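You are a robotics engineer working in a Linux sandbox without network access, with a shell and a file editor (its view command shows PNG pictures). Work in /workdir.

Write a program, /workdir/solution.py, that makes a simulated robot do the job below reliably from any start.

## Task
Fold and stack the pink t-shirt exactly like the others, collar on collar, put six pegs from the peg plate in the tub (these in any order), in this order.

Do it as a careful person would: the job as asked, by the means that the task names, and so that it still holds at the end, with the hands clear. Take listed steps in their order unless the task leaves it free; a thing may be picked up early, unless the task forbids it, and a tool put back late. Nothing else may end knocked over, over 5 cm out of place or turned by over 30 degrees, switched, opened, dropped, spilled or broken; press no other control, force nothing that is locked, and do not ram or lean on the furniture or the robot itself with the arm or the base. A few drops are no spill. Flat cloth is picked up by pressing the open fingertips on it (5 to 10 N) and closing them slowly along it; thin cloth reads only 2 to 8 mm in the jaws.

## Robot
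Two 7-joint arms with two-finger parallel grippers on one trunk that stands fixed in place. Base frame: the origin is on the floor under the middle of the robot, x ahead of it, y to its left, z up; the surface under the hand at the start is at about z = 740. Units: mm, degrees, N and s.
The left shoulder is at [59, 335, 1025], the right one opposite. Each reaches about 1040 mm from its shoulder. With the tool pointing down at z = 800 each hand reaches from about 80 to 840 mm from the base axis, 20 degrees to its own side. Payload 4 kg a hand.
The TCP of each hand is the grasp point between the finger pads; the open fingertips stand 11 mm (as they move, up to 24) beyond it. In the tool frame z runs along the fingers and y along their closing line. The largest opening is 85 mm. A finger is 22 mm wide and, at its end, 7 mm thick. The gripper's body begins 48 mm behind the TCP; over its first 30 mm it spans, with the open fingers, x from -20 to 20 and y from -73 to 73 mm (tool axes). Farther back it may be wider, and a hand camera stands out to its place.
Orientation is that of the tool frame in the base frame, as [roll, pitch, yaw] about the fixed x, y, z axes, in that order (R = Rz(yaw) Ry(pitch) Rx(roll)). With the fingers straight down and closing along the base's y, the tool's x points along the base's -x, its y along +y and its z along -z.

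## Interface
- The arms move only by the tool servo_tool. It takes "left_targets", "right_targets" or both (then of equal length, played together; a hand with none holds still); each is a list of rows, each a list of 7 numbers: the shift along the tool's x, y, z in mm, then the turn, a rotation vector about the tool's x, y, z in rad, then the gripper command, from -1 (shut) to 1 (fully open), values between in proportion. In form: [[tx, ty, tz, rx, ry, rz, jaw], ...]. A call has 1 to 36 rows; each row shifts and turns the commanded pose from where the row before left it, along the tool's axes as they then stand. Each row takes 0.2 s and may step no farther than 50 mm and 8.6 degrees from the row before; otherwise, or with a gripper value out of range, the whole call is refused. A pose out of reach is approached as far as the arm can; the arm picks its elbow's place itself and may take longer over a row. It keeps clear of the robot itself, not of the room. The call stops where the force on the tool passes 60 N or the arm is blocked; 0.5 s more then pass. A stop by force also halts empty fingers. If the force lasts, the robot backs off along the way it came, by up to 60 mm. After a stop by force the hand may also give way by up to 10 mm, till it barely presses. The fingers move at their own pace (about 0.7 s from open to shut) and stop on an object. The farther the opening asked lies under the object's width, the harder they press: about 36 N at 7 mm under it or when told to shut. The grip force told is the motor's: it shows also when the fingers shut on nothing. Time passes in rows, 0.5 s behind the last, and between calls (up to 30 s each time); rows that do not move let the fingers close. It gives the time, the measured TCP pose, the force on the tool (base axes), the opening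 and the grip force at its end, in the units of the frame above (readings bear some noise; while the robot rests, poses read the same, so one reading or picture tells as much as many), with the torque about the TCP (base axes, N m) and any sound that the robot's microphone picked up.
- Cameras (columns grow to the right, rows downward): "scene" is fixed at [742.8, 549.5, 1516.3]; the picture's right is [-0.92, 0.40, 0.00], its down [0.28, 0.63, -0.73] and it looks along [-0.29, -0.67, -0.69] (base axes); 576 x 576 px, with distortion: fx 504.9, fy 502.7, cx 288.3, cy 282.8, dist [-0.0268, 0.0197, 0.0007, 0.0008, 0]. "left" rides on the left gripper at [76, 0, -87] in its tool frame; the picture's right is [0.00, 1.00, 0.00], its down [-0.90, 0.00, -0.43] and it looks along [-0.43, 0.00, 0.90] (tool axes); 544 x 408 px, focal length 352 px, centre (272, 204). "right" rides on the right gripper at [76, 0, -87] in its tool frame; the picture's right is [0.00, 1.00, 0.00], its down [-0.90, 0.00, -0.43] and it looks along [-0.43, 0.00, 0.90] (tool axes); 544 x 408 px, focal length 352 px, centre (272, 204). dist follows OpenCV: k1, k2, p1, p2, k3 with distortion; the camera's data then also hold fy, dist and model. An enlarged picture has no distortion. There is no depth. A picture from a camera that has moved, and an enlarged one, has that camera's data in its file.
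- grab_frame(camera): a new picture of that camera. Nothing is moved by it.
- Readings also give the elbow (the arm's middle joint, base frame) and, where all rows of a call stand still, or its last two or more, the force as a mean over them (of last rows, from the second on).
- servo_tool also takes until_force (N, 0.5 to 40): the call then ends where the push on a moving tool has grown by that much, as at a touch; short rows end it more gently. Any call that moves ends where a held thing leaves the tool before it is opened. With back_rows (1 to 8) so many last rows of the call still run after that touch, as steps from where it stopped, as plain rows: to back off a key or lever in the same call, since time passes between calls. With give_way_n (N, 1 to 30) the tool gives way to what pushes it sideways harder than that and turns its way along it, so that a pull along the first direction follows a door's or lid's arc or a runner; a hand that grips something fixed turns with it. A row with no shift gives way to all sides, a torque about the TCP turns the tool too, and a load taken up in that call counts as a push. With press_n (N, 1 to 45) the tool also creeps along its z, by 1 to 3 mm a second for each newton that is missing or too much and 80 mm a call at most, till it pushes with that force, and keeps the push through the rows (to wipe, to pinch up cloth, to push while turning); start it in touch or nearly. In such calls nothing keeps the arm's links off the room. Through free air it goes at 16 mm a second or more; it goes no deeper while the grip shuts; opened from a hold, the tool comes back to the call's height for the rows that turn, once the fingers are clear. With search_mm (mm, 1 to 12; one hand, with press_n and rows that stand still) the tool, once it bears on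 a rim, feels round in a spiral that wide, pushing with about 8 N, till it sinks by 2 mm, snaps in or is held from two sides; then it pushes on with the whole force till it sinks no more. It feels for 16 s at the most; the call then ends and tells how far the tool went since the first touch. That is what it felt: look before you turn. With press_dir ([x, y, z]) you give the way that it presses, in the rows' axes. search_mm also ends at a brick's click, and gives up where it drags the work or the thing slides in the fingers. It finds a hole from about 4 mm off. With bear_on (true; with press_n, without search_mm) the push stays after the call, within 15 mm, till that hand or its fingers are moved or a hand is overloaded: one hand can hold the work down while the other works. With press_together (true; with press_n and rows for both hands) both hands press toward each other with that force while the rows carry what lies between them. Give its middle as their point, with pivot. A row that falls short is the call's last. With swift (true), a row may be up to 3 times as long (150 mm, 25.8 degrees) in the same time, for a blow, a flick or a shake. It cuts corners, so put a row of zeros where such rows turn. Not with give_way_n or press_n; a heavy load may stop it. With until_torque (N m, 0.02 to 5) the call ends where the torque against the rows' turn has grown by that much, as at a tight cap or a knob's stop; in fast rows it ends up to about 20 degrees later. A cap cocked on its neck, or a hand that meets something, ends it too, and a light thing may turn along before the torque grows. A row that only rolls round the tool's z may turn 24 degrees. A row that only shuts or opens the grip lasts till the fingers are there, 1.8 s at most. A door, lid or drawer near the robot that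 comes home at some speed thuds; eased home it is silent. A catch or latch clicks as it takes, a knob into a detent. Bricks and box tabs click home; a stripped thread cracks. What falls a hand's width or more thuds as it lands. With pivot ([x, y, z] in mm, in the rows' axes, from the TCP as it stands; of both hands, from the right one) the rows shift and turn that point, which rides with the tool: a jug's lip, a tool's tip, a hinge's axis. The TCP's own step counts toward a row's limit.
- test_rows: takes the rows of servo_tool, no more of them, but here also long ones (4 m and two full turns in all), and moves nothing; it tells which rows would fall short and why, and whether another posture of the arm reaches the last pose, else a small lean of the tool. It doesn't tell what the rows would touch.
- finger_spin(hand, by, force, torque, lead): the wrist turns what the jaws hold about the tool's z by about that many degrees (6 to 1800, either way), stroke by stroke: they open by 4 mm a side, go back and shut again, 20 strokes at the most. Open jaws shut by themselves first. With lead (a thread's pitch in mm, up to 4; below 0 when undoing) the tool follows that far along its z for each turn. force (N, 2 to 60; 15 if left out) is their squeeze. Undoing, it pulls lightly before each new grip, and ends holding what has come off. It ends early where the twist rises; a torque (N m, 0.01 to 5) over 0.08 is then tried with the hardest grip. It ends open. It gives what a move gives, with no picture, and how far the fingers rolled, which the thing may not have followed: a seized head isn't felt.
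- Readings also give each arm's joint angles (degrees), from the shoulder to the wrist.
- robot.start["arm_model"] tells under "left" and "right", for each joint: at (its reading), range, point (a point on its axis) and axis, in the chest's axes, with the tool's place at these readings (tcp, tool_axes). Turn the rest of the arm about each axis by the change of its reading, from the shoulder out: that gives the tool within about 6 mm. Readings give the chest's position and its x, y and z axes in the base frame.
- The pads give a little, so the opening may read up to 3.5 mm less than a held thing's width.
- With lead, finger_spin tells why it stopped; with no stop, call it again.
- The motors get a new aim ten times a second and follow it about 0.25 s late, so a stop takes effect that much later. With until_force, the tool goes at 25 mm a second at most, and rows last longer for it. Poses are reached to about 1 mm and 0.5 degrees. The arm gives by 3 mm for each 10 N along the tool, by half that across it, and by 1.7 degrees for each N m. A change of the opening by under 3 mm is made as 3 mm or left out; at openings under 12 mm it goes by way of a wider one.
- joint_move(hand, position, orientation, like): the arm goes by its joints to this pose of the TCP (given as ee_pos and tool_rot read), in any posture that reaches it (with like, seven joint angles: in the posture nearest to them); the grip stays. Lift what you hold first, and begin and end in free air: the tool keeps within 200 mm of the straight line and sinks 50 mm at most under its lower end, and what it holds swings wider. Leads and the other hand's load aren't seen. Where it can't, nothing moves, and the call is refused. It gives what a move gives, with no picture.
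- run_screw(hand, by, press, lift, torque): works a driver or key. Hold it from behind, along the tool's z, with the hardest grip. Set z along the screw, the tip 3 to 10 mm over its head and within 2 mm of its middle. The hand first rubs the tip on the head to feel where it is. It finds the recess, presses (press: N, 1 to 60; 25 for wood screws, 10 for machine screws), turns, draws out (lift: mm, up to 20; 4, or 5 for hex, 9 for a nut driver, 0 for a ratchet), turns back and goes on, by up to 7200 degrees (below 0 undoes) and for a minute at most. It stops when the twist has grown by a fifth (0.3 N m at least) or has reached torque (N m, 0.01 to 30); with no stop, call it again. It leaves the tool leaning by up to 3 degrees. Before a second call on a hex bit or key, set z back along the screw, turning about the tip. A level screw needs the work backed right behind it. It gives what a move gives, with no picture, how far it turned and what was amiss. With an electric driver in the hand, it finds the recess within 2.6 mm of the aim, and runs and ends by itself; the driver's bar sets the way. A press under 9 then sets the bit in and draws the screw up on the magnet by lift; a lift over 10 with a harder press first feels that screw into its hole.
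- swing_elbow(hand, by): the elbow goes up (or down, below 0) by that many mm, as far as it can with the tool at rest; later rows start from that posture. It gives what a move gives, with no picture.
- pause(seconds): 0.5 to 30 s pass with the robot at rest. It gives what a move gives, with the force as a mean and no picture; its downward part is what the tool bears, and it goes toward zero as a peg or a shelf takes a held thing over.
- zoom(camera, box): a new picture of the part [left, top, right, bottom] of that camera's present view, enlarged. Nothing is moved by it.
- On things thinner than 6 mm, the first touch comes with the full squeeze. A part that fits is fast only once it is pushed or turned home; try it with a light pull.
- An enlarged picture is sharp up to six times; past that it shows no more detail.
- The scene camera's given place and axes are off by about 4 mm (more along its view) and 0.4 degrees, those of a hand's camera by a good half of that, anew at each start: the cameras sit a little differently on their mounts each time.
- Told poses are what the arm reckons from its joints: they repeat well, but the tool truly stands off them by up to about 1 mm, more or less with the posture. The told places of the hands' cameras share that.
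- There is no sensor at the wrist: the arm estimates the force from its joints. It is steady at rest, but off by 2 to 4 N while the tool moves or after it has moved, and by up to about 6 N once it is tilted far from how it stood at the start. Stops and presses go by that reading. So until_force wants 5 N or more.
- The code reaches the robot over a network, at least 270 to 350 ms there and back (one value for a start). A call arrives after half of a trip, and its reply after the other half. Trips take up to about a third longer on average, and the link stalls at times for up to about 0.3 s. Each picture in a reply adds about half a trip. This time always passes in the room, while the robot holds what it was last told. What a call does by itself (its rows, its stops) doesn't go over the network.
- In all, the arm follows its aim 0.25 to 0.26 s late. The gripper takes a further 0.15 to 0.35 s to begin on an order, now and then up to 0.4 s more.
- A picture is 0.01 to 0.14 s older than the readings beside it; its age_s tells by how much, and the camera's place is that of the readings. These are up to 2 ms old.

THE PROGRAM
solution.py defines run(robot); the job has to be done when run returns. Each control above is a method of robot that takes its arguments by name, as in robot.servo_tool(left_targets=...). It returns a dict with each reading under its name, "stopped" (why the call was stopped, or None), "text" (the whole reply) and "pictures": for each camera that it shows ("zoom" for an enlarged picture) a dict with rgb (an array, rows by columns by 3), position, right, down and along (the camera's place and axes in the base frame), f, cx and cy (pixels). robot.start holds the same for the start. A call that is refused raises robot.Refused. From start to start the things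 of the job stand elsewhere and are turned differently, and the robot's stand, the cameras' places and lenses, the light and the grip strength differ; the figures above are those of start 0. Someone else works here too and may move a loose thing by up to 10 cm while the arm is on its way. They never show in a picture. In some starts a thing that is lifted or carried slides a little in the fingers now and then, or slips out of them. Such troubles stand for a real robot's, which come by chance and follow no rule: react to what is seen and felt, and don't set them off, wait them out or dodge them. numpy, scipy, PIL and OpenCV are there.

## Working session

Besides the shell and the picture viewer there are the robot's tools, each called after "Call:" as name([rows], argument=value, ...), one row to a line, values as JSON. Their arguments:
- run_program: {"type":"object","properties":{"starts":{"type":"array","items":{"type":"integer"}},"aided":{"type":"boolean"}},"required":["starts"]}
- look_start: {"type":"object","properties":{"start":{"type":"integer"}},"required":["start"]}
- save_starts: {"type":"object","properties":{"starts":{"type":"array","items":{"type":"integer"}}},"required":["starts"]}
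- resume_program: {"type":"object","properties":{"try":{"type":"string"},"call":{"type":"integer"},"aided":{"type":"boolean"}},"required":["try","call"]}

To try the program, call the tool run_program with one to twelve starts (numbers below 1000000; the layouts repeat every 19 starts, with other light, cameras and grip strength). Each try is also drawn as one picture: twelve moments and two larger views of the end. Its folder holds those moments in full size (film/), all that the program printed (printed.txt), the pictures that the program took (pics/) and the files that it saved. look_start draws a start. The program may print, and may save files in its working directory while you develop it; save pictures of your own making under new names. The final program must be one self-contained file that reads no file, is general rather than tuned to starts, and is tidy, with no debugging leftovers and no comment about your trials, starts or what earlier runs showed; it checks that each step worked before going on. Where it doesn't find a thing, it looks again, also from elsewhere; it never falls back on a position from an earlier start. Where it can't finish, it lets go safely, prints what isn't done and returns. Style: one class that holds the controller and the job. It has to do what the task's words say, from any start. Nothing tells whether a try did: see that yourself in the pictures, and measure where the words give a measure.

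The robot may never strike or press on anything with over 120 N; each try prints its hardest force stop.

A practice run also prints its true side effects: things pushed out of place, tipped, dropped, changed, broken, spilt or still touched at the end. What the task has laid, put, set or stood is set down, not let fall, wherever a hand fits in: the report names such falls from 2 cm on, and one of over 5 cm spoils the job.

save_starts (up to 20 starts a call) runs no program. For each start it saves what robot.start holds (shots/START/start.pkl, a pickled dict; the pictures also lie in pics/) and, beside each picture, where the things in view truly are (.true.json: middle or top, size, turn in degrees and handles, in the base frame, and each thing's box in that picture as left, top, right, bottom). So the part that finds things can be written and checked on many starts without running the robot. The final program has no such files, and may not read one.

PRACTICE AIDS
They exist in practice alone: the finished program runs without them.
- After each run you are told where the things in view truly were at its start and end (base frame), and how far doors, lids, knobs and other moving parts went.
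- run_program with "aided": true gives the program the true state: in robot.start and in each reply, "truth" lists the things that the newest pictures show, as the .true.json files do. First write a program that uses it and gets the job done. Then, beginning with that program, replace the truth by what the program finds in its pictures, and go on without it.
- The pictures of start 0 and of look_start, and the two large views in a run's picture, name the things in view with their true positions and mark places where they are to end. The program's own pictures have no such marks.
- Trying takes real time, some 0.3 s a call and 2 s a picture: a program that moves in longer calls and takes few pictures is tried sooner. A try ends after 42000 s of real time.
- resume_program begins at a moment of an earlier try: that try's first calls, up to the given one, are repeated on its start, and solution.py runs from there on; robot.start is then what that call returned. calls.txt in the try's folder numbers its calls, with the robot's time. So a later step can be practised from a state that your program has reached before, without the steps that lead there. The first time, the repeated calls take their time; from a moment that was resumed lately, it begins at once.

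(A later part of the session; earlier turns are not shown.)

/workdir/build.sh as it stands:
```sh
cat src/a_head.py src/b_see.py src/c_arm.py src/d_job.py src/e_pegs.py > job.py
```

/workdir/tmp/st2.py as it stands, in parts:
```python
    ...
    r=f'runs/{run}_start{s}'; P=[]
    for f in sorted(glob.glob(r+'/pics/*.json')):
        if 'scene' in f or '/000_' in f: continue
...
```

View /workdir/runs/036_start123457/film.png

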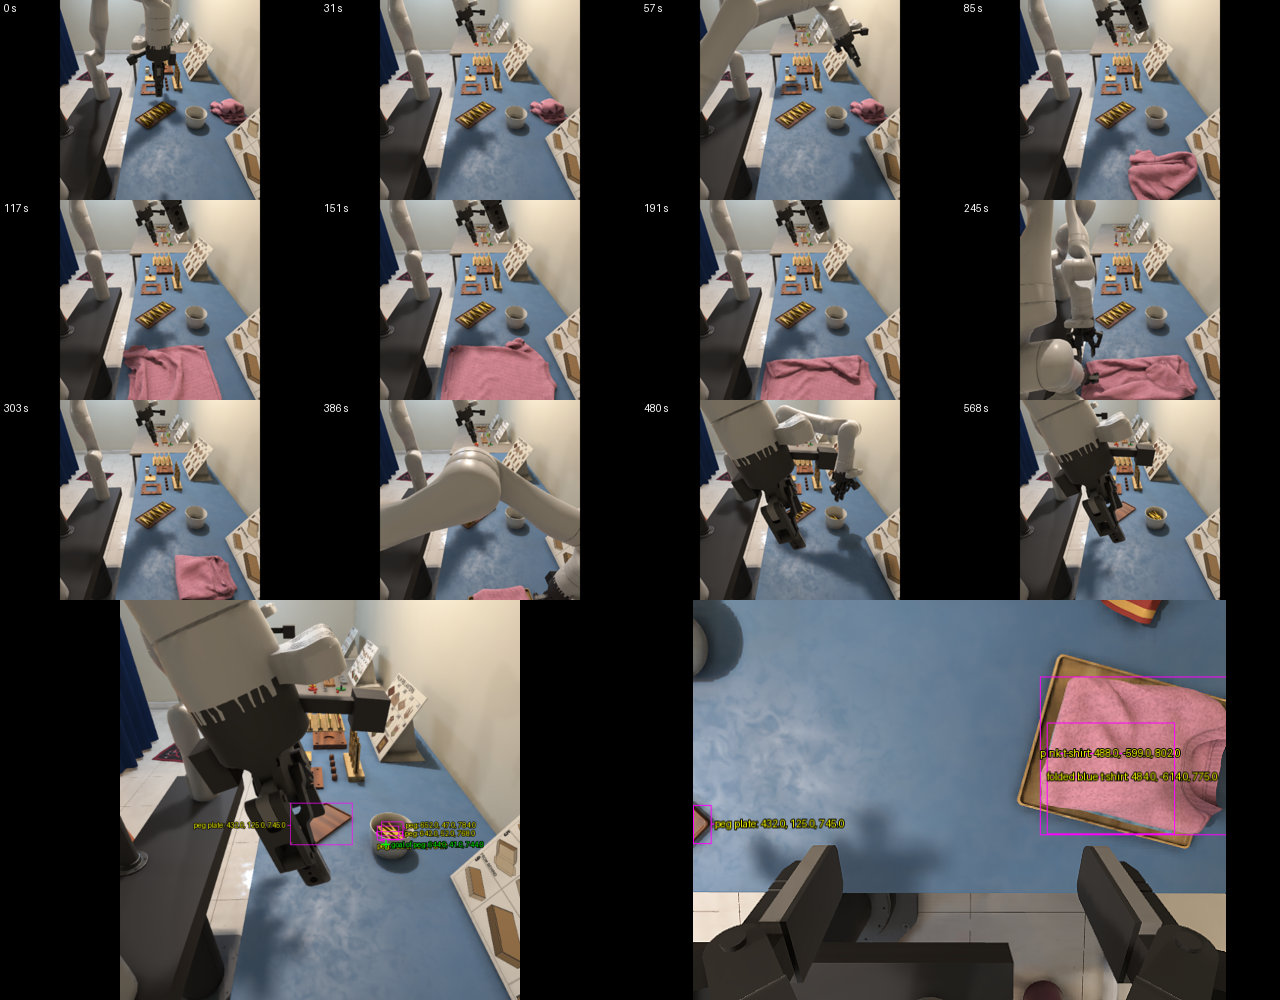

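View /workdir/tmp/v.png

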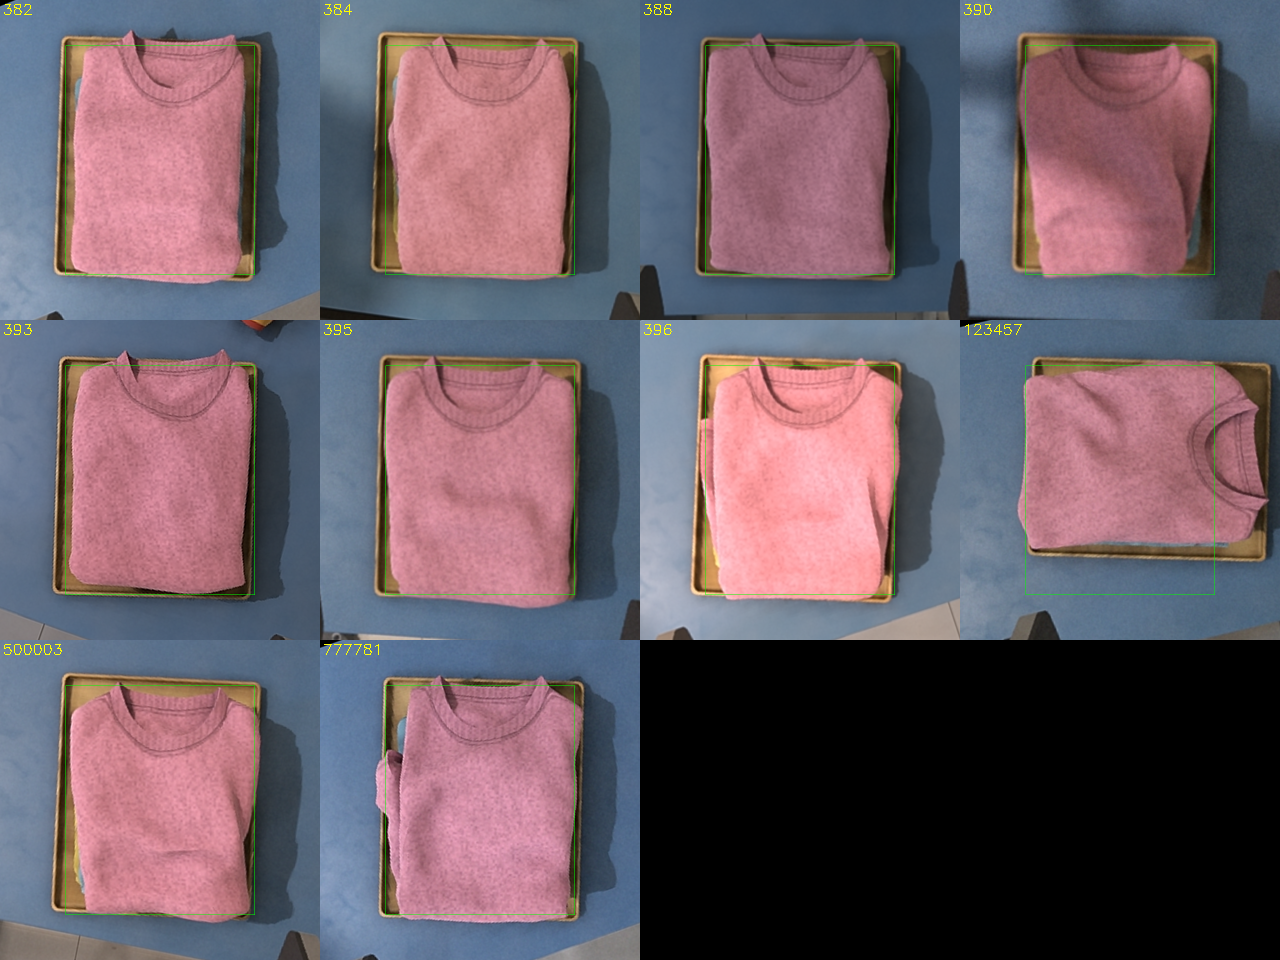

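```bash
cd /workdir && ls runs/036_start123457/pics | grep png | tr '\n' ' '; cat > tmp/seq.py <<'E'
import sys,glob,os; sys.path.insert(0,'/workdir')
from mm import *
from vis import loadpic
import job as J
r=sys.argv[1]; lo,hi=int(sys.argv[2]),int(sys.argv[3]); cols=[]
for f in sorted(glob.glob(r+'/pics/*.json')):
    n=int(os.path.basename(f).split('_')[0])
    if not lo<=n<=hi or 'true' in f or 'scene' in f: continue
    im=cv2.imread(f[:-5]+'.png'); cv2.putText(im,os.path.basename(f),(2,14),0,.5,(0,255,255),1); cols.append(im)
while len(cols)%3: cols.append(cols[0]*0)
cv2.imwrite('tmp/seq.png',np.vstack([np.hstack(cols[i:i+3]) for i in range(0,len(cols),3)]))
E
python3 tmp/seq.py runs/036_start123457 110 190; cat tmp/st2.py; ls tmp | tr '\n' ' '
```

```text
000_left.png 000_right.png 000_scene.png 005_left.png 006_right.png 011_right.png 017_right.png 022_right.png 027_right.png 040_right.png 054_right.png 068_right.png 078_right.png 089_right.png 099_right.png 109_right.png 120_right.png 125_right.png 138_right.png 141_right.png 152_right.png 165_right.png 176_right.png 187_right.png 192_left.png 195_left.png 197_left.png 203_left.png 209_left.png 215_left.png 221_left.png 227_left.png 232_left.png 239_left.png 244_left.png 251_left.png 256_left.png 262_left.png 269_left.png # st2.py RUN starts: every patch view (high camera) of a final-file run, rectified
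import sys,glob,os; sys.path.insert(0,'/workdir')
from mm import *
from vis import loadpic
import job as J
run=sys.argv[1]; rows=[]; res=float(os.environ.get('RES',2)); K=eval(os.environ.get('K','slice(-7,None)'))
for s in sys.argv[2:]:
    r=f'runs/{run}_start{s}'; P=[]
    for f in sorted(glob.glob(r+'/pics/*.json')):
        if 'scene' in f or '/000_' in f: continue
        p=loadpic(f[:-5]); p={k:(np.array(v) if isinstance(v,list) else v) for k,v in p.items()}
        ring=J.find_pink(p,746)
        if 1380<p['position'][2] and ring is not None and J.area(ring)>25000: P.append((p,ring,f))
    fits=[J.fit_shirt(x[1]) for x in P]; k=int(np.argmin([m.mean() for _,m in fits])); fr=fits[k][0]
    ims=[]
    for p,ring,f in P[k:][K]:
        im=fortho(p,fr,*eval(os.environ.get("B","-260,260,-30,470")),res,748); cv2.putText(im,s+' '+os.path.basename(f)[:3],(2,14),0,.5,(0,255,255),1); ims.append(im)
    rows.append(ims)
P=int(os.environ.get("PER",1)); rows=[sum(rows[i:i+P],[]) for i in range(0,len(rows),P)]
n=max(map(len,rows)); cv2.imwrite('tmp/v.png',np.vstack([np.hstack(r+[r[0]*0]*(n-len(r))) for r in rows]))
cmp.py col.py count crease.py dbg.py dry2.py e1.py e2.py e3.py e4.py ed.py fin.py fin2.py final031.py final035.py fk2.py geo.py grips.py hem.py last.py lay.py m0.png m1.png m2.png m3.png m4.png o.png pegchk.py pegcol.py pk.py seq.png seq.py skew.py sol013.py solution025.py solution028.py src013 src016 src017 src019 src020 src025 src028 src031 src035 st.py st2.py sv.py t1.py t2.py tp.py tubs.png tubs.py v.png v1.png v2.png v_close.png w.png watch.py 
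```

View /workdir/tmp/seq.png

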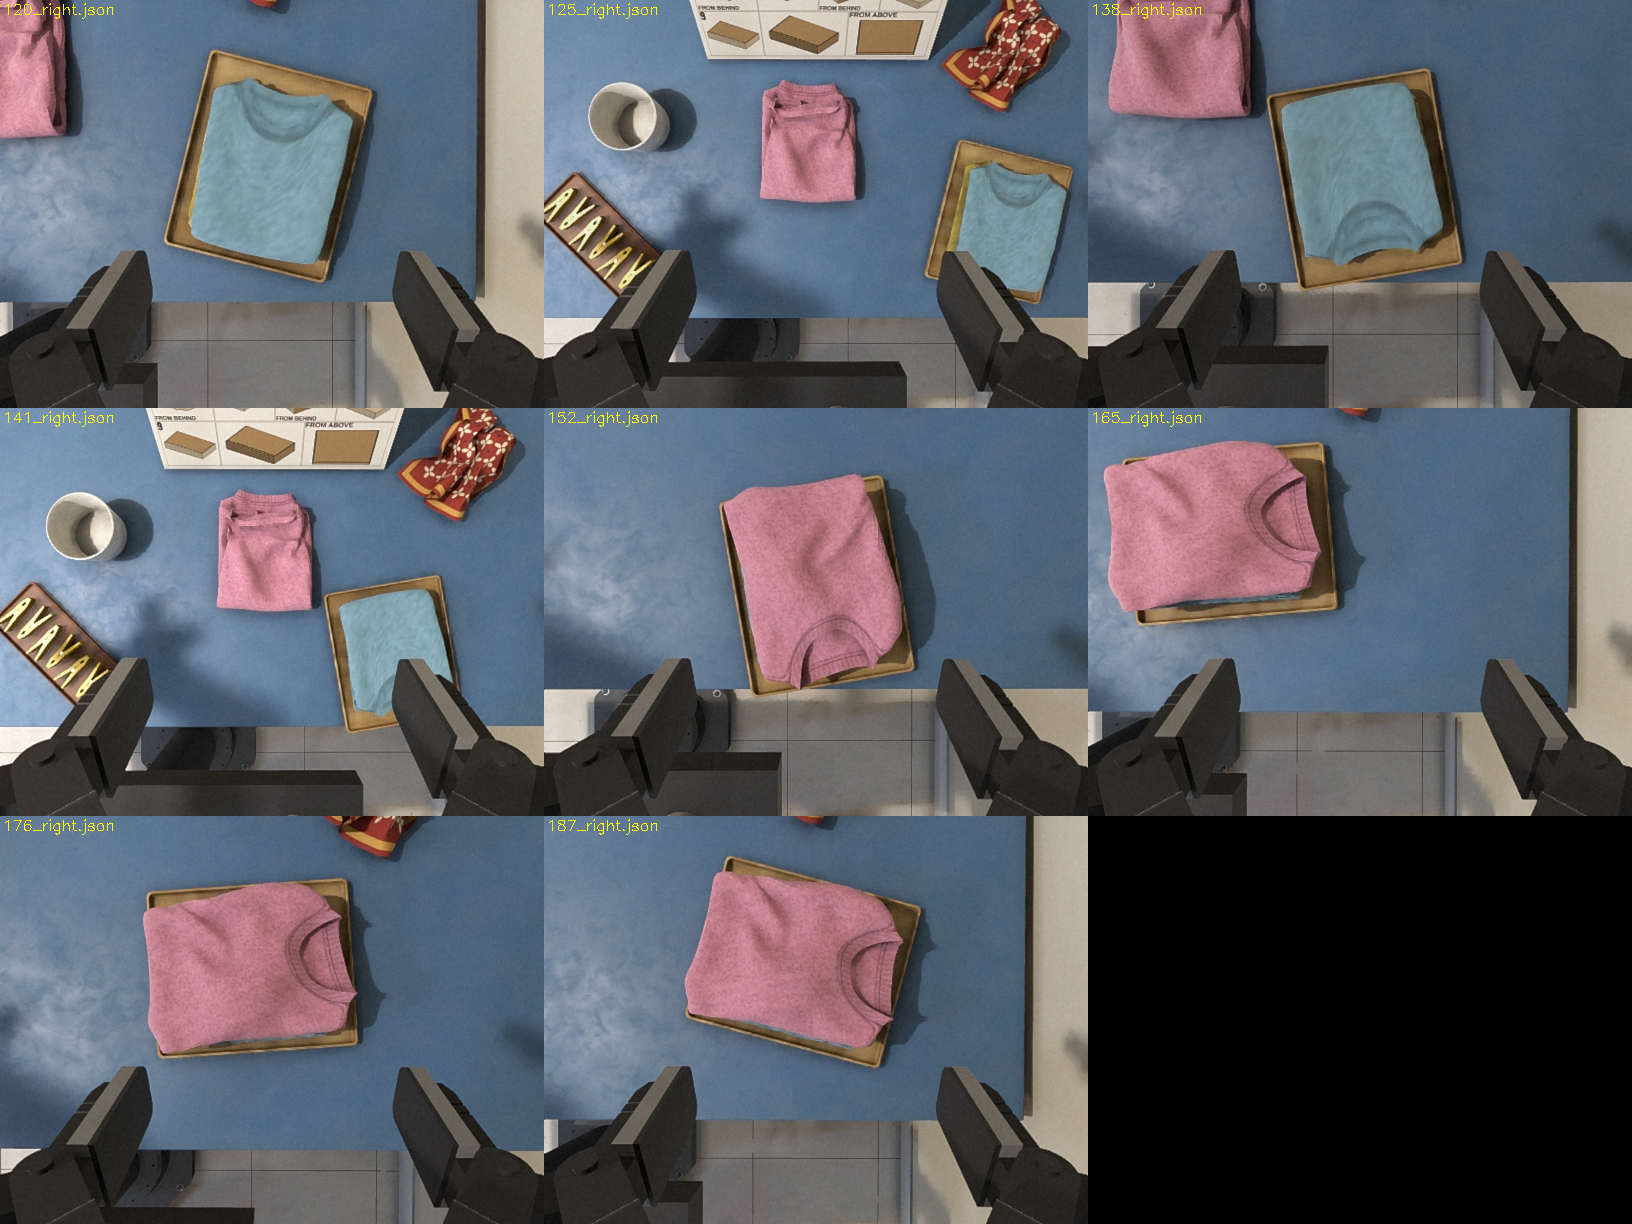

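```bash
cd /workdir && cat mk.py strip.py; ls; ls runs | tail -50 | tr '\n' ' '; tail -60 runs/034*/solution.py; grep -n "log(" src/*.py | head -40
```

```text
"""mk.py 'lambda start: {...}' : job.py + inlined logger -> self-contained solution.py"""
import sys,os
os.system('sh build.sh')
s=open('job.py').read(); s=s[:s.index('def run(robot):')]
s+='''
import os,time,pickle,traceback,sys
class Spy:
    def __init__(s,robot,d): s.r=robot; s.d=d; s.Refused=robot.Refused; s.start=robot.start
    def __getattr__(s,n):
        def call(**k):
            try: r=getattr(s.r,n)(**k)
            except s.Refused as e: s.d.log('REFUSED',n,str(e)[:200]); raise
            s.d.after(n,k,r); return r
        return call
def stage():
    f=sys._getframe(); names=[]
    while f:
        if f.f_code.co_qualname.startswith('Job.'): names.append(f.f_code.co_name)
        f=f.f_back
    return [n for n in names[::-1] if n not in('run','do_shirt','move','picture','view_patch','view','retry','<lambda>','flatten','fold_sides','<listcomp>','<dictcomp>')]
'''
d=open('devjob.py').read(); d=d[d.index('class Dev(Job):'):d.index('    def peek(s')]
d=d.replace("s.start=int(re.search(r'start(\\d+)',os.getcwd()).group(1))","s.start=int((re.search(r'start(\\d+)',os.getcwd()) or [0,0])[1])")
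s+=d+'''    def peek(s,X,half=170):
        p=s.raw.start['pictures']['scene']; e=np.array(X,float)-p['position']; c=np.array([e@p['right'],e@p['down']])/(e@p['along'])*p['f']+[p['cx'],p['cy']]; r=half*p['f']/norm(e)
        c=np.clip(c,r,575-r); s.robot.zoom(camera='scene',box=[int(v) for v in (c[0]-r,c[1]-r,c[0]+r,c[1]+r)])
def run(robot):
    d=Dev(robot); K=(%s)(d.start); globals().update(K); print(K,file=d.f)
    try:
        d.run()
        if d.pile is not None: d.peek(np.r_[d.pile[:2],PILE_TOP],200)
    except Exception: print(traceback.format_exc(),file=d.f,flush=True); print('EXC')
'''%(sys.argv[1] if sys.argv[1:] else 'lambda s:{}')
open('solution.py','w').write(s); compile(s,'s','exec')
"""job.py without its log lines -> final.py"""
import re,os
os.system('sh build.sh')
s='\n'.join(l for l in open('job.py').read().split('\n') if not re.match(r'\s*self\.log\(',l))
open('final.py','w').write(s)
compile(s,'final.py','exec')
__pycache__
build.sh
core.py
dev.py
devjob.py
devlib.py
exp1.py
exp2.py
fake.py
final.py
job.py
mk.py
mm.py
mont.py
om.py
pics
runs
see.py
shots
solution.py
src
start0
strip.py
tmp
vis.py
028_start307 028_start309 028_start310 028_start311 028_start313 028_start315 028_start316 028_start321 028_start322 028_start329 028_start334 029_start1 030_start1 031_start342 031_start343 031_start344 031_start346 031_start348 031_start350 031_start352 031_start353 031_start355 031_start356 031_start357 031_start358 032_start356 033_start356 034_start356 035_start361 035_start362 035_start364 035_start366 035_start367 035_start368 035_start370 035_start372 035_start373 035_start375 035_start378 035_start379 036_start123457 036_start382 036_start384 036_start388 036_start390 036_start393 036_start395 036_start396 036_start500003 036_start777781 import sys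; sys.path.insert(0,'/workdir')
from devjob import *
class Watch(Dev):
    watch=False
    def move(s,routes,step=48.0,resumes=8,**o):
        if not s.watch or not all(isinstance(r,list) for r in routes.values()) or step not in (40,30): return Dev.move(s,routes,step,resumes,**o)
        n=len(routes['left']); cuts=[0,n] if step==40 else [0,n]
        for a,b in zip(cuts,cuts[1:]):
            Dev.move(s,{h:r[a:b] for h,r in routes.items()},step,resumes,**o)
            if b<n or step==40:
                for h in HANDS: s.picture(h)
        return True
STATE={356:((5,6,11,17,20),64,138)}
def go(d):
    restore_pics(d,f'031_start{d.start}',*STATE[d.start])
    pk=d.see_packet(); d.watch=WATCH; d.transfer(*pk); d.watch=False
    d.see_stack(); d.check_stack()
run=guard(go,cls=Watch)
WATCH=True
src/b_see.py:23:    red, green, blue = np.moveaxis(np.log(rgb + 4), -1, 0)
src/b_see.py:65:        shade = cv2.GaussianBlur(np.log(picture["rgb"][..., 1] + 4.0), (0, 0), 1.0)
src/d_job.py:94:        self.log("touch", {hand: pose[3:6] for hand, pose in touch.items()}, total.min())
src/d_job.py:172:        self.log("spread", widest, self.now["left_contact_force"], self.now["right_contact_force"])
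src/d_job.py:237:            self.log("fit", self.frame - self.plan, misfit.mean(), misfit[body].mean(), misfit[collar].mean())
src/d_job.py:251:        self.log("track", frame - self.frame)
src/d_job.py:269:        self.log("edges", [self.edge(side, v) for v in (60, 130, 200, 300, 400)])
src/d_job.py:275:        self.log("hem tip", local(self.frame, tip), bearing(inward), "held", u, v)
src/d_job.py:285:        self.log("sleeve tip", tip, "held", u, v, "line", crease)
src/d_job.py:325:            self.log("half", hand, u, v, stop, short)
src/d_job.py:336:        self.log("packet", packet, size, "in frame", local(self.frame, self.ring).min(0), local(self.frame, self.ring).max(0))
src/d_job.py:380:        self.log("tray plans", sorted(option[0] for option in options)[:3])
src/d_job.py:431:        self.log("tray", trays[0], *way, "grip", hand, grip)
src/d_job.py:462:        self.log("transfer", held, "turn", turn)
src/d_job.py:485:        self.log("laid", {hand: self.aim[hand][3:6] for hand in HANDS})
src/d_job.py:497:        self.log("draw", held)
src/d_job.py:515:                    self.log("tray moved", tray - self.tray)
src/d_job.py:523:        self.log("stacked", self.pile, beyond, "fill", area(self.ring) / np.prod(box(self.ring)[1:3]))
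src/e_pegs.py:37:        self.log("peg", peg, off)
src/e_pegs.py:67:        self.log("tub", tub, "layer", layer)
src/e_pegs.py:78:        self.log("pegs", len(pegs), hand)
```

```bash
cd /workdir && cat mm.py vis.py | head -120; cat tmp/dry2.py | head -80; cat runs/036_start123457/pics/165_right.json; nproc
```

```text
# mm.py RUN patterns res [starts]  -> tmp/v.png ; ortho in plan frame (pile frame for pictures aimed at the pile); scene zooms raw
import sys,glob,os,re,fnmatch
from vis import *
import job
def fortho(p,frame,u0,u1,v0,v1,res,z):
    g=np.stack(np.meshgrid(np.arange(u1,u0,-res),np.arange(v0,v1,res)),-1)
    X=np.dstack([job.place(frame,g),np.full(g.shape[:2],z)])
    uv=np.nan_to_num(project(p,X),nan=-99).astype(np.float32)-0.5
    return cv2.remap(p['rgb'],uv[...,0],uv[...,1],cv2.INTER_CUBIC)[:,:,::-1].copy()
def tile(f,res,B=(-270,270,-50,490)):
    d=pickle.load(open(f,'rb')); p=d['pic']; H=int(np.ceil((B[3]-B[2])/res))
    if p['rgb'].shape[:2]!=(408,544) or p['f']>420:
        return cv2.resize(p['rgb'][:,:,::-1],(H,H),interpolation=cv2.INTER_AREA)
    c=np.array(p['position'])+np.array(p['along'])*(760-p['position'][2])/p['along'][2]
    if d['pile'] is not None and np.hypot(*(c[:2]-d['pile'][:2]))<170:
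        fr=d['pile']+[0,0,180]; r=340/H; im=fortho(p,fr,-170,170,-170,170-1e-6,r,797)
        cv2.rectangle(im,(int((170-94.5)/r),int((170-114.5)/r)),(int((170+94.5)/r),int((170+114.5)/r)),(0,255,0),1); return im
    return fortho(p,d['plan'],*B,res,746)
if __name__=='__main__':
    run,pat,res=sys.argv[1],sys.argv[2].split(','),float(sys.argv[3]); rows=[]
    only=[int(a) for a in sys.argv[4:]]; per=int(os.environ.get('PER',1)); B=eval(os.environ.get('B','(-270,270,-50,490)'))
    for r in sorted(glob.glob(f'runs/{run}_start*'),key=lambda r:int(r.split('start')[1])):
        s=int(r.split('start')[1]); ims=[]
        if only and s not in only: continue
        for q in pat:
            q,_,ix=q.partition(':'); fs=sorted(glob.glob(f'{r}/p*{q}*.pkl'))
            if ix: fs=fs[int(ix):][:1] if abs(int(ix))<=len(fs) else []
            for f in fs:
                im=tile(f,res,B); cv2.putText(im,f'{s} '+os.path.basename(f)[1:-4][:12],(2,12),0,.4,(0,255,255),1); ims.append(im)
        if ims: H=min(i.shape[0] for i in ims); rows.append(np.hstack([i[:H] for i in ims]))
    W=max(r.shape[1] for r in rows); H=max(r.shape[0] for r in rows); rows=[np.pad(r,((0,H-r.shape[0]),(0,W-r.shape[1]),(0,0))) for r in rows]
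    while len(rows)%per: rows.append(0*rows[0])
    cv2.imwrite('tmp/v.png',np.vstack([np.hstack(rows[i:i+per]) for i in range(0,len(rows),per)]))
import numpy as np, cv2, pickle, json
def project(p, X):
    X=np.asarray(X,float); d=X-np.array(p['position'])
    z=d@np.array(p['along']); z=np.where(z>1,z,np.nan); x=d@np.array(p['right'])/z; y=d@np.array(p['down'])/z
    if 'dist' in p:
        k1,k2,p1,p2,k3=p['dist']; r2=x*x+y*y; g=1+k1*r2+k2*r2**2+k3*r2**3
        bad=r2>1.5
        x,y=x*g+2*p1*x*y+p2*(r2+2*x*x), y*g+p1*(r2+2*y*y)+2*p2*x*y
        x=np.where(bad,np.nan,x)
    return np.stack([p['f']*x+p['cx'],p.get('fy',p['f'])*y+p['cy']],-1)
def ortho(p,x0,x1,y0,y1,res=2,z=740):
    "image up=+x, left=+y"
    xs=np.arange(x1,x0,-res); ys=np.arange(y1,y0,-res)
    X=np.stack([*np.meshgrid(xs,ys,indexing='ij'),np.full((len(xs),len(ys)),z)],-1)
    uv=np.nan_to_num(project(p,X),nan=-99).astype(np.float32)-0.5
    return cv2.remap(p['rgb'],uv[...,0],uv[...,1],cv2.INTER_LINEAR)[:,:,::-1].copy()
def grid(im,x0,x1,y0,y1,res,st=100):
    for x in range(int(np.ceil(x0/st))*st,int(x1),st):
        v=int((x1-x)/res); cv2.line(im,(0,v),(8,v),(0,255,255),1); cv2.putText(im,str(x),(10,v+4),0,.35,(0,255,255),1)
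        for y in range(int(np.ceil(y0/st))*st,int(y1),st):
            u=int((y1-y)/res); cv2.circle(im,(u,v),1,(0,255,255),-1)
    for y in range(int(np.ceil(y0/st))*st,int(y1),st):
        u=int((y1-y)/res); cv2.putText(im,str(y),(u-12,10),0,.35,(0,255,255),1)
    return im
def loadpic(base):
    p=json.load(open(base+'.json')); p['rgb']=cv2.imread(base+'.png')[:,:,::-1].copy(); return p
import sys,os; sys.path.insert(0,'/workdir')
from fake import *; from devjob import *; import devjob
SPH=np.array([(0,0,10,15),(0,0,-30,28),(0,0,-80,40),(0,0,-140,45),(0,0,-220,48),(0,0,-310,55),(80,0,-90,28)],float)
def body(h,p):
    ax=tool_axes(p); pts=[np.r_[p[:3]+ax@s[:3],s[3]] for s in SPH]; w=p[:3]-310*ax[:,2]; a=w-SHOULDER[h]; d=np.clip(norm(a),110,734); l=a/norm(a); up=np.array([0,0,1])-l[2]*l; up/=norm(up)
    t=(d*d+421**2-314**2)/(2*d); e=SHOULDER[h]+t*l+np.sqrt(max(421**2-t*t,0))*up
    pts+=[np.r_[w+(e-w)*k,50] for k in(.33,.66,1)]+[np.r_[e+(SHOULDER[h]-e)*k,55] for k in(.25,.5,.75,1)]; return np.array(pts)
class D(Dev):
    syn=None; worst={}
    def see_shirt(s): s.ring=resample(place(s.frame,s.syn),1.)
    def see_pile(s):
        if s.syn is None: Dev.see_pile(s)
    def see_stack(s): pass
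    def check_stack(s): pass
    def peek(s,*a): pass
    def straighten(s,*a): pass
    def plan_tray(s,*a): s.way=Dev.plan_tray(s,*a); s.home=s.tray; return s.way
    def move(s,routes,*a,**k):
        routes={h:r if isinstance(r,list) else [r] for h,r in routes.items()}; st='.'.join(x[:6] for x in stage()[:1]+stage()[1:][-1:]); last=dict(s.aim)
        if s.syn is not None:
          for i in range(max(map(len,routes.values()))):
            nxt=dict(last)
            for h,r in routes.items(): g=r[min(i,len(r)-1)]; nxt[h]=g[0] if isinstance(g,tuple) else g
            for t in(.25,.5,.75,1):
                P={h:last[h]+(nxt[h]-last[h])*t for h in HANDS}; A,B=(body(h,P[h]) for h in HANDS)
                gap=(norm(A[:,None,:3]-B[None,:,:3])-A[:,None,3]-B[None,:,3]).min(); w=s.worst.setdefault(st,[999,0,0,0])
                w[0]=min(w[0],gap); w[1]=max(w[1],*(strain(h,P[h]) for h in HANDS)); w[2]=max(w[2],*(abs(P[h][3]-outward(h,P[h])) for h in HANDS)); w[3]=max(w[3],*(norm(P[h][4:6]) for h in routes))
            last=nxt
        return Dev.move(s,routes,*a,**k)
ims=[]
for st in map(int,sys.argv[1:] or range(19)):
    os.makedirs(f'/tmp/fake_start{st}',exist_ok=True); os.chdir(f'/tmp/fake_start{st}'); os.system('rm -f *'); f=Fake(st); d=D(f); d.worst={}
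    so=sys.stdout; sys.stdout=open('/dev/null','w')
    d.survey(); d.frame=d.plan+[-6,-4,-1]
    d.syn=SHIRT; d.see_shirt(); d.track=lambda *a:None
    home=lambda:d.alone(d.folder,d.pose(d.folder,d.spot(0,190),0,85,(25,0),np.array([76,0,-87])+680*np.array([-0.35,0,0.937])),d.spot(0,190))
    home()
    for side in(1,-1):
        for fn in(lambda:d.fold_hem_corner(side,86),lambda:d.fold_sleeve(side,86,240)):
            try: fn()
            except Miss: pass
            home()
    d.syn=[(-88,5),(88,5),(80,437),(-80,437)]; d.see_shirt()
    d.fold_in_half(); d.syn=[(-97,5),(97,5),(97,232),(-97,232)]; d.stack(); sys.stdout=so
    L=open('log.txt').read().split('\n')
    print(st,d.folder[0],d.plan,*[l[7:].split('grip')[-1].replace('0.00','0') for l in L if l.startswith(('> tray [','> laid'))],[l[-6:] for l in L if l.startswith("> half")],'|',*(f'{k[-14:]}:g{v[0]:.0f},s{v[1]:.0f},t{v[2]:.0f},l{v[3]:.0f}' for k,v in d.worst.items() if v[0]<15 or v[1]>8 or v[2]>142 or v[3]>80))
    im=np.dstack([d.table*200]*3).astype(np.uint8); px=lambda p:np.rint((np.asarray(p)[...,:2]-MAP_ORIGIN)/MAP_CELL).astype(np.int32)[...,::-1].copy()
    for fr,c in zip([d.home,*d.way],[(0,150,0),(255,150,0),(255,150,0),(0,0,255)]): cv2.polylines(im,[px(place(fr,TRAY))],True,c,1); cv2.circle(im,tuple(map(int,px(place(fr,(0,135))))),3,c,-1)
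    cv2.polylines(im,[px(d.ring)],True,(255,0,255),1)
    for h in HANDS: cv2.circle(im,tuple(map(int,px(SHOULDER[h]))),5,(0,255,255),-1)
    y0=int((-1100+f.off[1]+1500)/4); im=im[:230,y0:y0+300][::-1,::-1].copy(); cv2.putText(im,str(st),(2,12),0,.5,(0,255,0),1); ims.append(im)
while len(ims)%5: ims.append(0*ims[0])
cv2.imwrite('/workdir/tmp/v.png',np.vstack([np.hstack(ims[i:i+5]) for i in range(0,len(ims),5)]))
{"position": [417.4, -637.2, 1221.3], "right": [-0.0008, -1.0, -0.0013], "down": [-1.0, 0.0008, 0.007], "along": [-0.007, 0.0013, -1.0], "f": 352.1, "cx": 272.0, "cy": 204.0, "age_s": 0.029}2
```

```bash
cd /workdir && cat devjob.py; cat build.sh
```

```text
import os,re,time,pickle,traceback,sys,numpy as np,cv2
from job import *
import job
class Spy:
    def __init__(s,robot,d): s.r=robot; s.d=d; s.Refused=robot.Refused; s.start=robot.start
    def __getattr__(s,n):
        def call(**k):
            try: r=getattr(s.r,n)(**k)
            except s.Refused as e: s.d.log('REFUSED',n,str(e)[:200]); raise
            s.d.after(n,k,r); return r
        return call
def stage():
    f=sys._getframe(); names=[]
    while f:
        if f.f_code.co_filename.endswith('job.py') and 'devjob' not in f.f_code.co_filename: names.append(f.f_code.co_name)
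        f=f.f_back
    return [n for n in names[::-1] if n not in('run','do_shirt','move','picture','view_patch','view','retry','<lambda>','flatten','fold_sides','<listcomp>','<dictcomp>')]
class Dev(Job):
    def __init__(s,robot,K=None):
        s.t0=time.time(); s.f=open('log.txt','a'); s.start=int(re.search(r'start(\d+)',os.getcwd()).group(1)); s.np=0; s.nc=0; s.truth={}; s.raw=robot
        Job.__init__(s,Spy(robot,s))
    def log(s,*a):
        def fm(x):
            if isinstance(x,dict): return '{'+' '.join(k[0]+fm(v) for k,v in x.items())+'}'
            if isinstance(x,(list,tuple,np.ndarray)): return '['+' '.join(map(fm,x))+']'
            if isinstance(x,(float,np.floating)): return f'{x:.2f}' if abs(x)<1.5 else f'{x:.0f}'
            return str(x)
        print('>',*map(fm,a),file=s.f,flush=True)
    def after(s,n,k,l):
        s.nc+=1; st=stage(); i=lambda v:' '.join(str(int(round(x))) for x in v)
        for t in l.get('truth') or []: s.truth[t['name']]=t
        if n in('grab_frame','zoom'):
            p=next(iter(l['pictures'].values())); name=f'p{s.np:02d}_{st[0] if st else "dev"}'; s.np+=1
            pickle.dump({'pic':p,'truth':l.get('truth'),'plan':s.plan,'pile':s.pile,'frame':s.frame,'stage':st},open(name+'.pkl','wb'))
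            t=s.truth.get('pink t-shirt'); print(f'{s.nc:3d} PIC',name,('C '+', '.join(i(c) for c in t['own_corners']+[t['neck'],t['centre']])+f" top{t['top_z']:.0f} open{t['lies_open']}") if t and 'peg' not in name else '',file=s.f,flush=True); return
        msg=[(l['stopped'] or '')[:100]]+[k[:12]+':'+str(v)[:140] for k,v in l.items() if 'out of reach' in k or 'sound' in k]
        hs=[h for h in HANDS if h+'_targets' in k or k.get('hand')==h] or HANDS
        print(f"{s.nc:3d} {time.time()-s.t0:4.0f} t{l['time_s']:5.1f} {n[:2]} {'.'.join(x[:9] for x in st):20}",*(f"|{h[0]} {i(l[h+'_ee_pos'])} F {i(l[h+'_contact_force'])} o{l[h+'_opening']:.1f} J {i(l[h+'_joint angles'][::2])}" for h in hs),*msg,file=s.f,flush=True)
    def release(s):
        print('RELEASE',traceback.format_exc()[-700:],file=s.f,flush=True); Job.release(s)
    def peek(s,X,half=170):
        from vis import project
        p=s.raw.start['pictures'].get('scene') or s.raw.grab_frame(camera='scene')['pictures']['scene']; c=project(p,np.array(X,float)); r=half*p['f']/norm(np.array(X)-p['position'])
        if np.isfinite(c).all():
            c=np.clip(c,r,575-r); s.robot.zoom(camera='scene',box=[int(v) for v in (c[0]-r,c[1]-r,c[0]+r,c[1]+r)])
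    def peek_hang(s):
        t=(s.tip('left')+s.tip('right'))/2; s.peek(t-(0,0,100),220)
def guard(fn,K=lambda start:{},cls=Dev):
    def run(robot):
        d=cls(robot); job.__dict__.update(K(d.start)); d.log('K',{})
        print(K(d.start),file=d.f)
        try: fn(d)
        except Exception: print(traceback.format_exc(),file=d.f,flush=True); print('EXC')
    return run
def restore(d,folder):
    """dev only: rebuild what the survey of an earlier try found"""
    import glob
    D=[pickle.load(open(f,'rb')) for f in sorted(glob.glob(f'/workdir/runs/{folder}/p*survey.pkl'))]
    for x in D: d.chart(x['pic'])
    L=pickle.load(open(sorted(glob.glob(f'/workdir/runs/{folder}/p*see_shirt.pkl'))[0],'rb'))
    d.plan,d.pile=L['plan'],L['pile']; d.folder=d.best_hand(*(d.spot(u,v) for u in(-150,150) for v in(100,400)))
def restore_at(d,folder,name):
    restore(d,folder); L=pickle.load(open(f'/workdir/runs/{folder}/{name}.pkl','rb')); d.pile,d.frame=L['pile'],L['frame']; return L
def restore_pics(d,folder,survey,flat,pile):
    """dev only: rebuild the state of a run of the final file from its pics (numbers)"""
    import glob
    from vis import loadpic
    def L(n):
        p=loadpic(glob.glob(f'/workdir/runs/{folder}/pics/{n:03d}_*.json')[0][:-5]); return {k:(np.array(v) if isinstance(v,list) else v) for k,v in p.items()}
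    for n in survey: d.chart(L(n))
    d.plan_spread(); d.frame=fit_shirt(find_pink(L(flat),TABLE+6))[0]
    d.pile=find_pile(L(pile))[0]; d.tray=find_tray(L(pile),d.pile); return L
cat src/a_head.py src/b_see.py src/c_arm.py src/d_job.py src/e_pegs.py > job.py
```

```bash
cd /workdir && python3 tmp/seq.py runs/036_start777781 55 175 && cp tmp/seq.png tmp/seq2.png; RES=1.6 K='slice(None)' B='-260,260,-30,470' python3 tmp/st2.py 036 777781 396 500003
```

```text
(no output)
```

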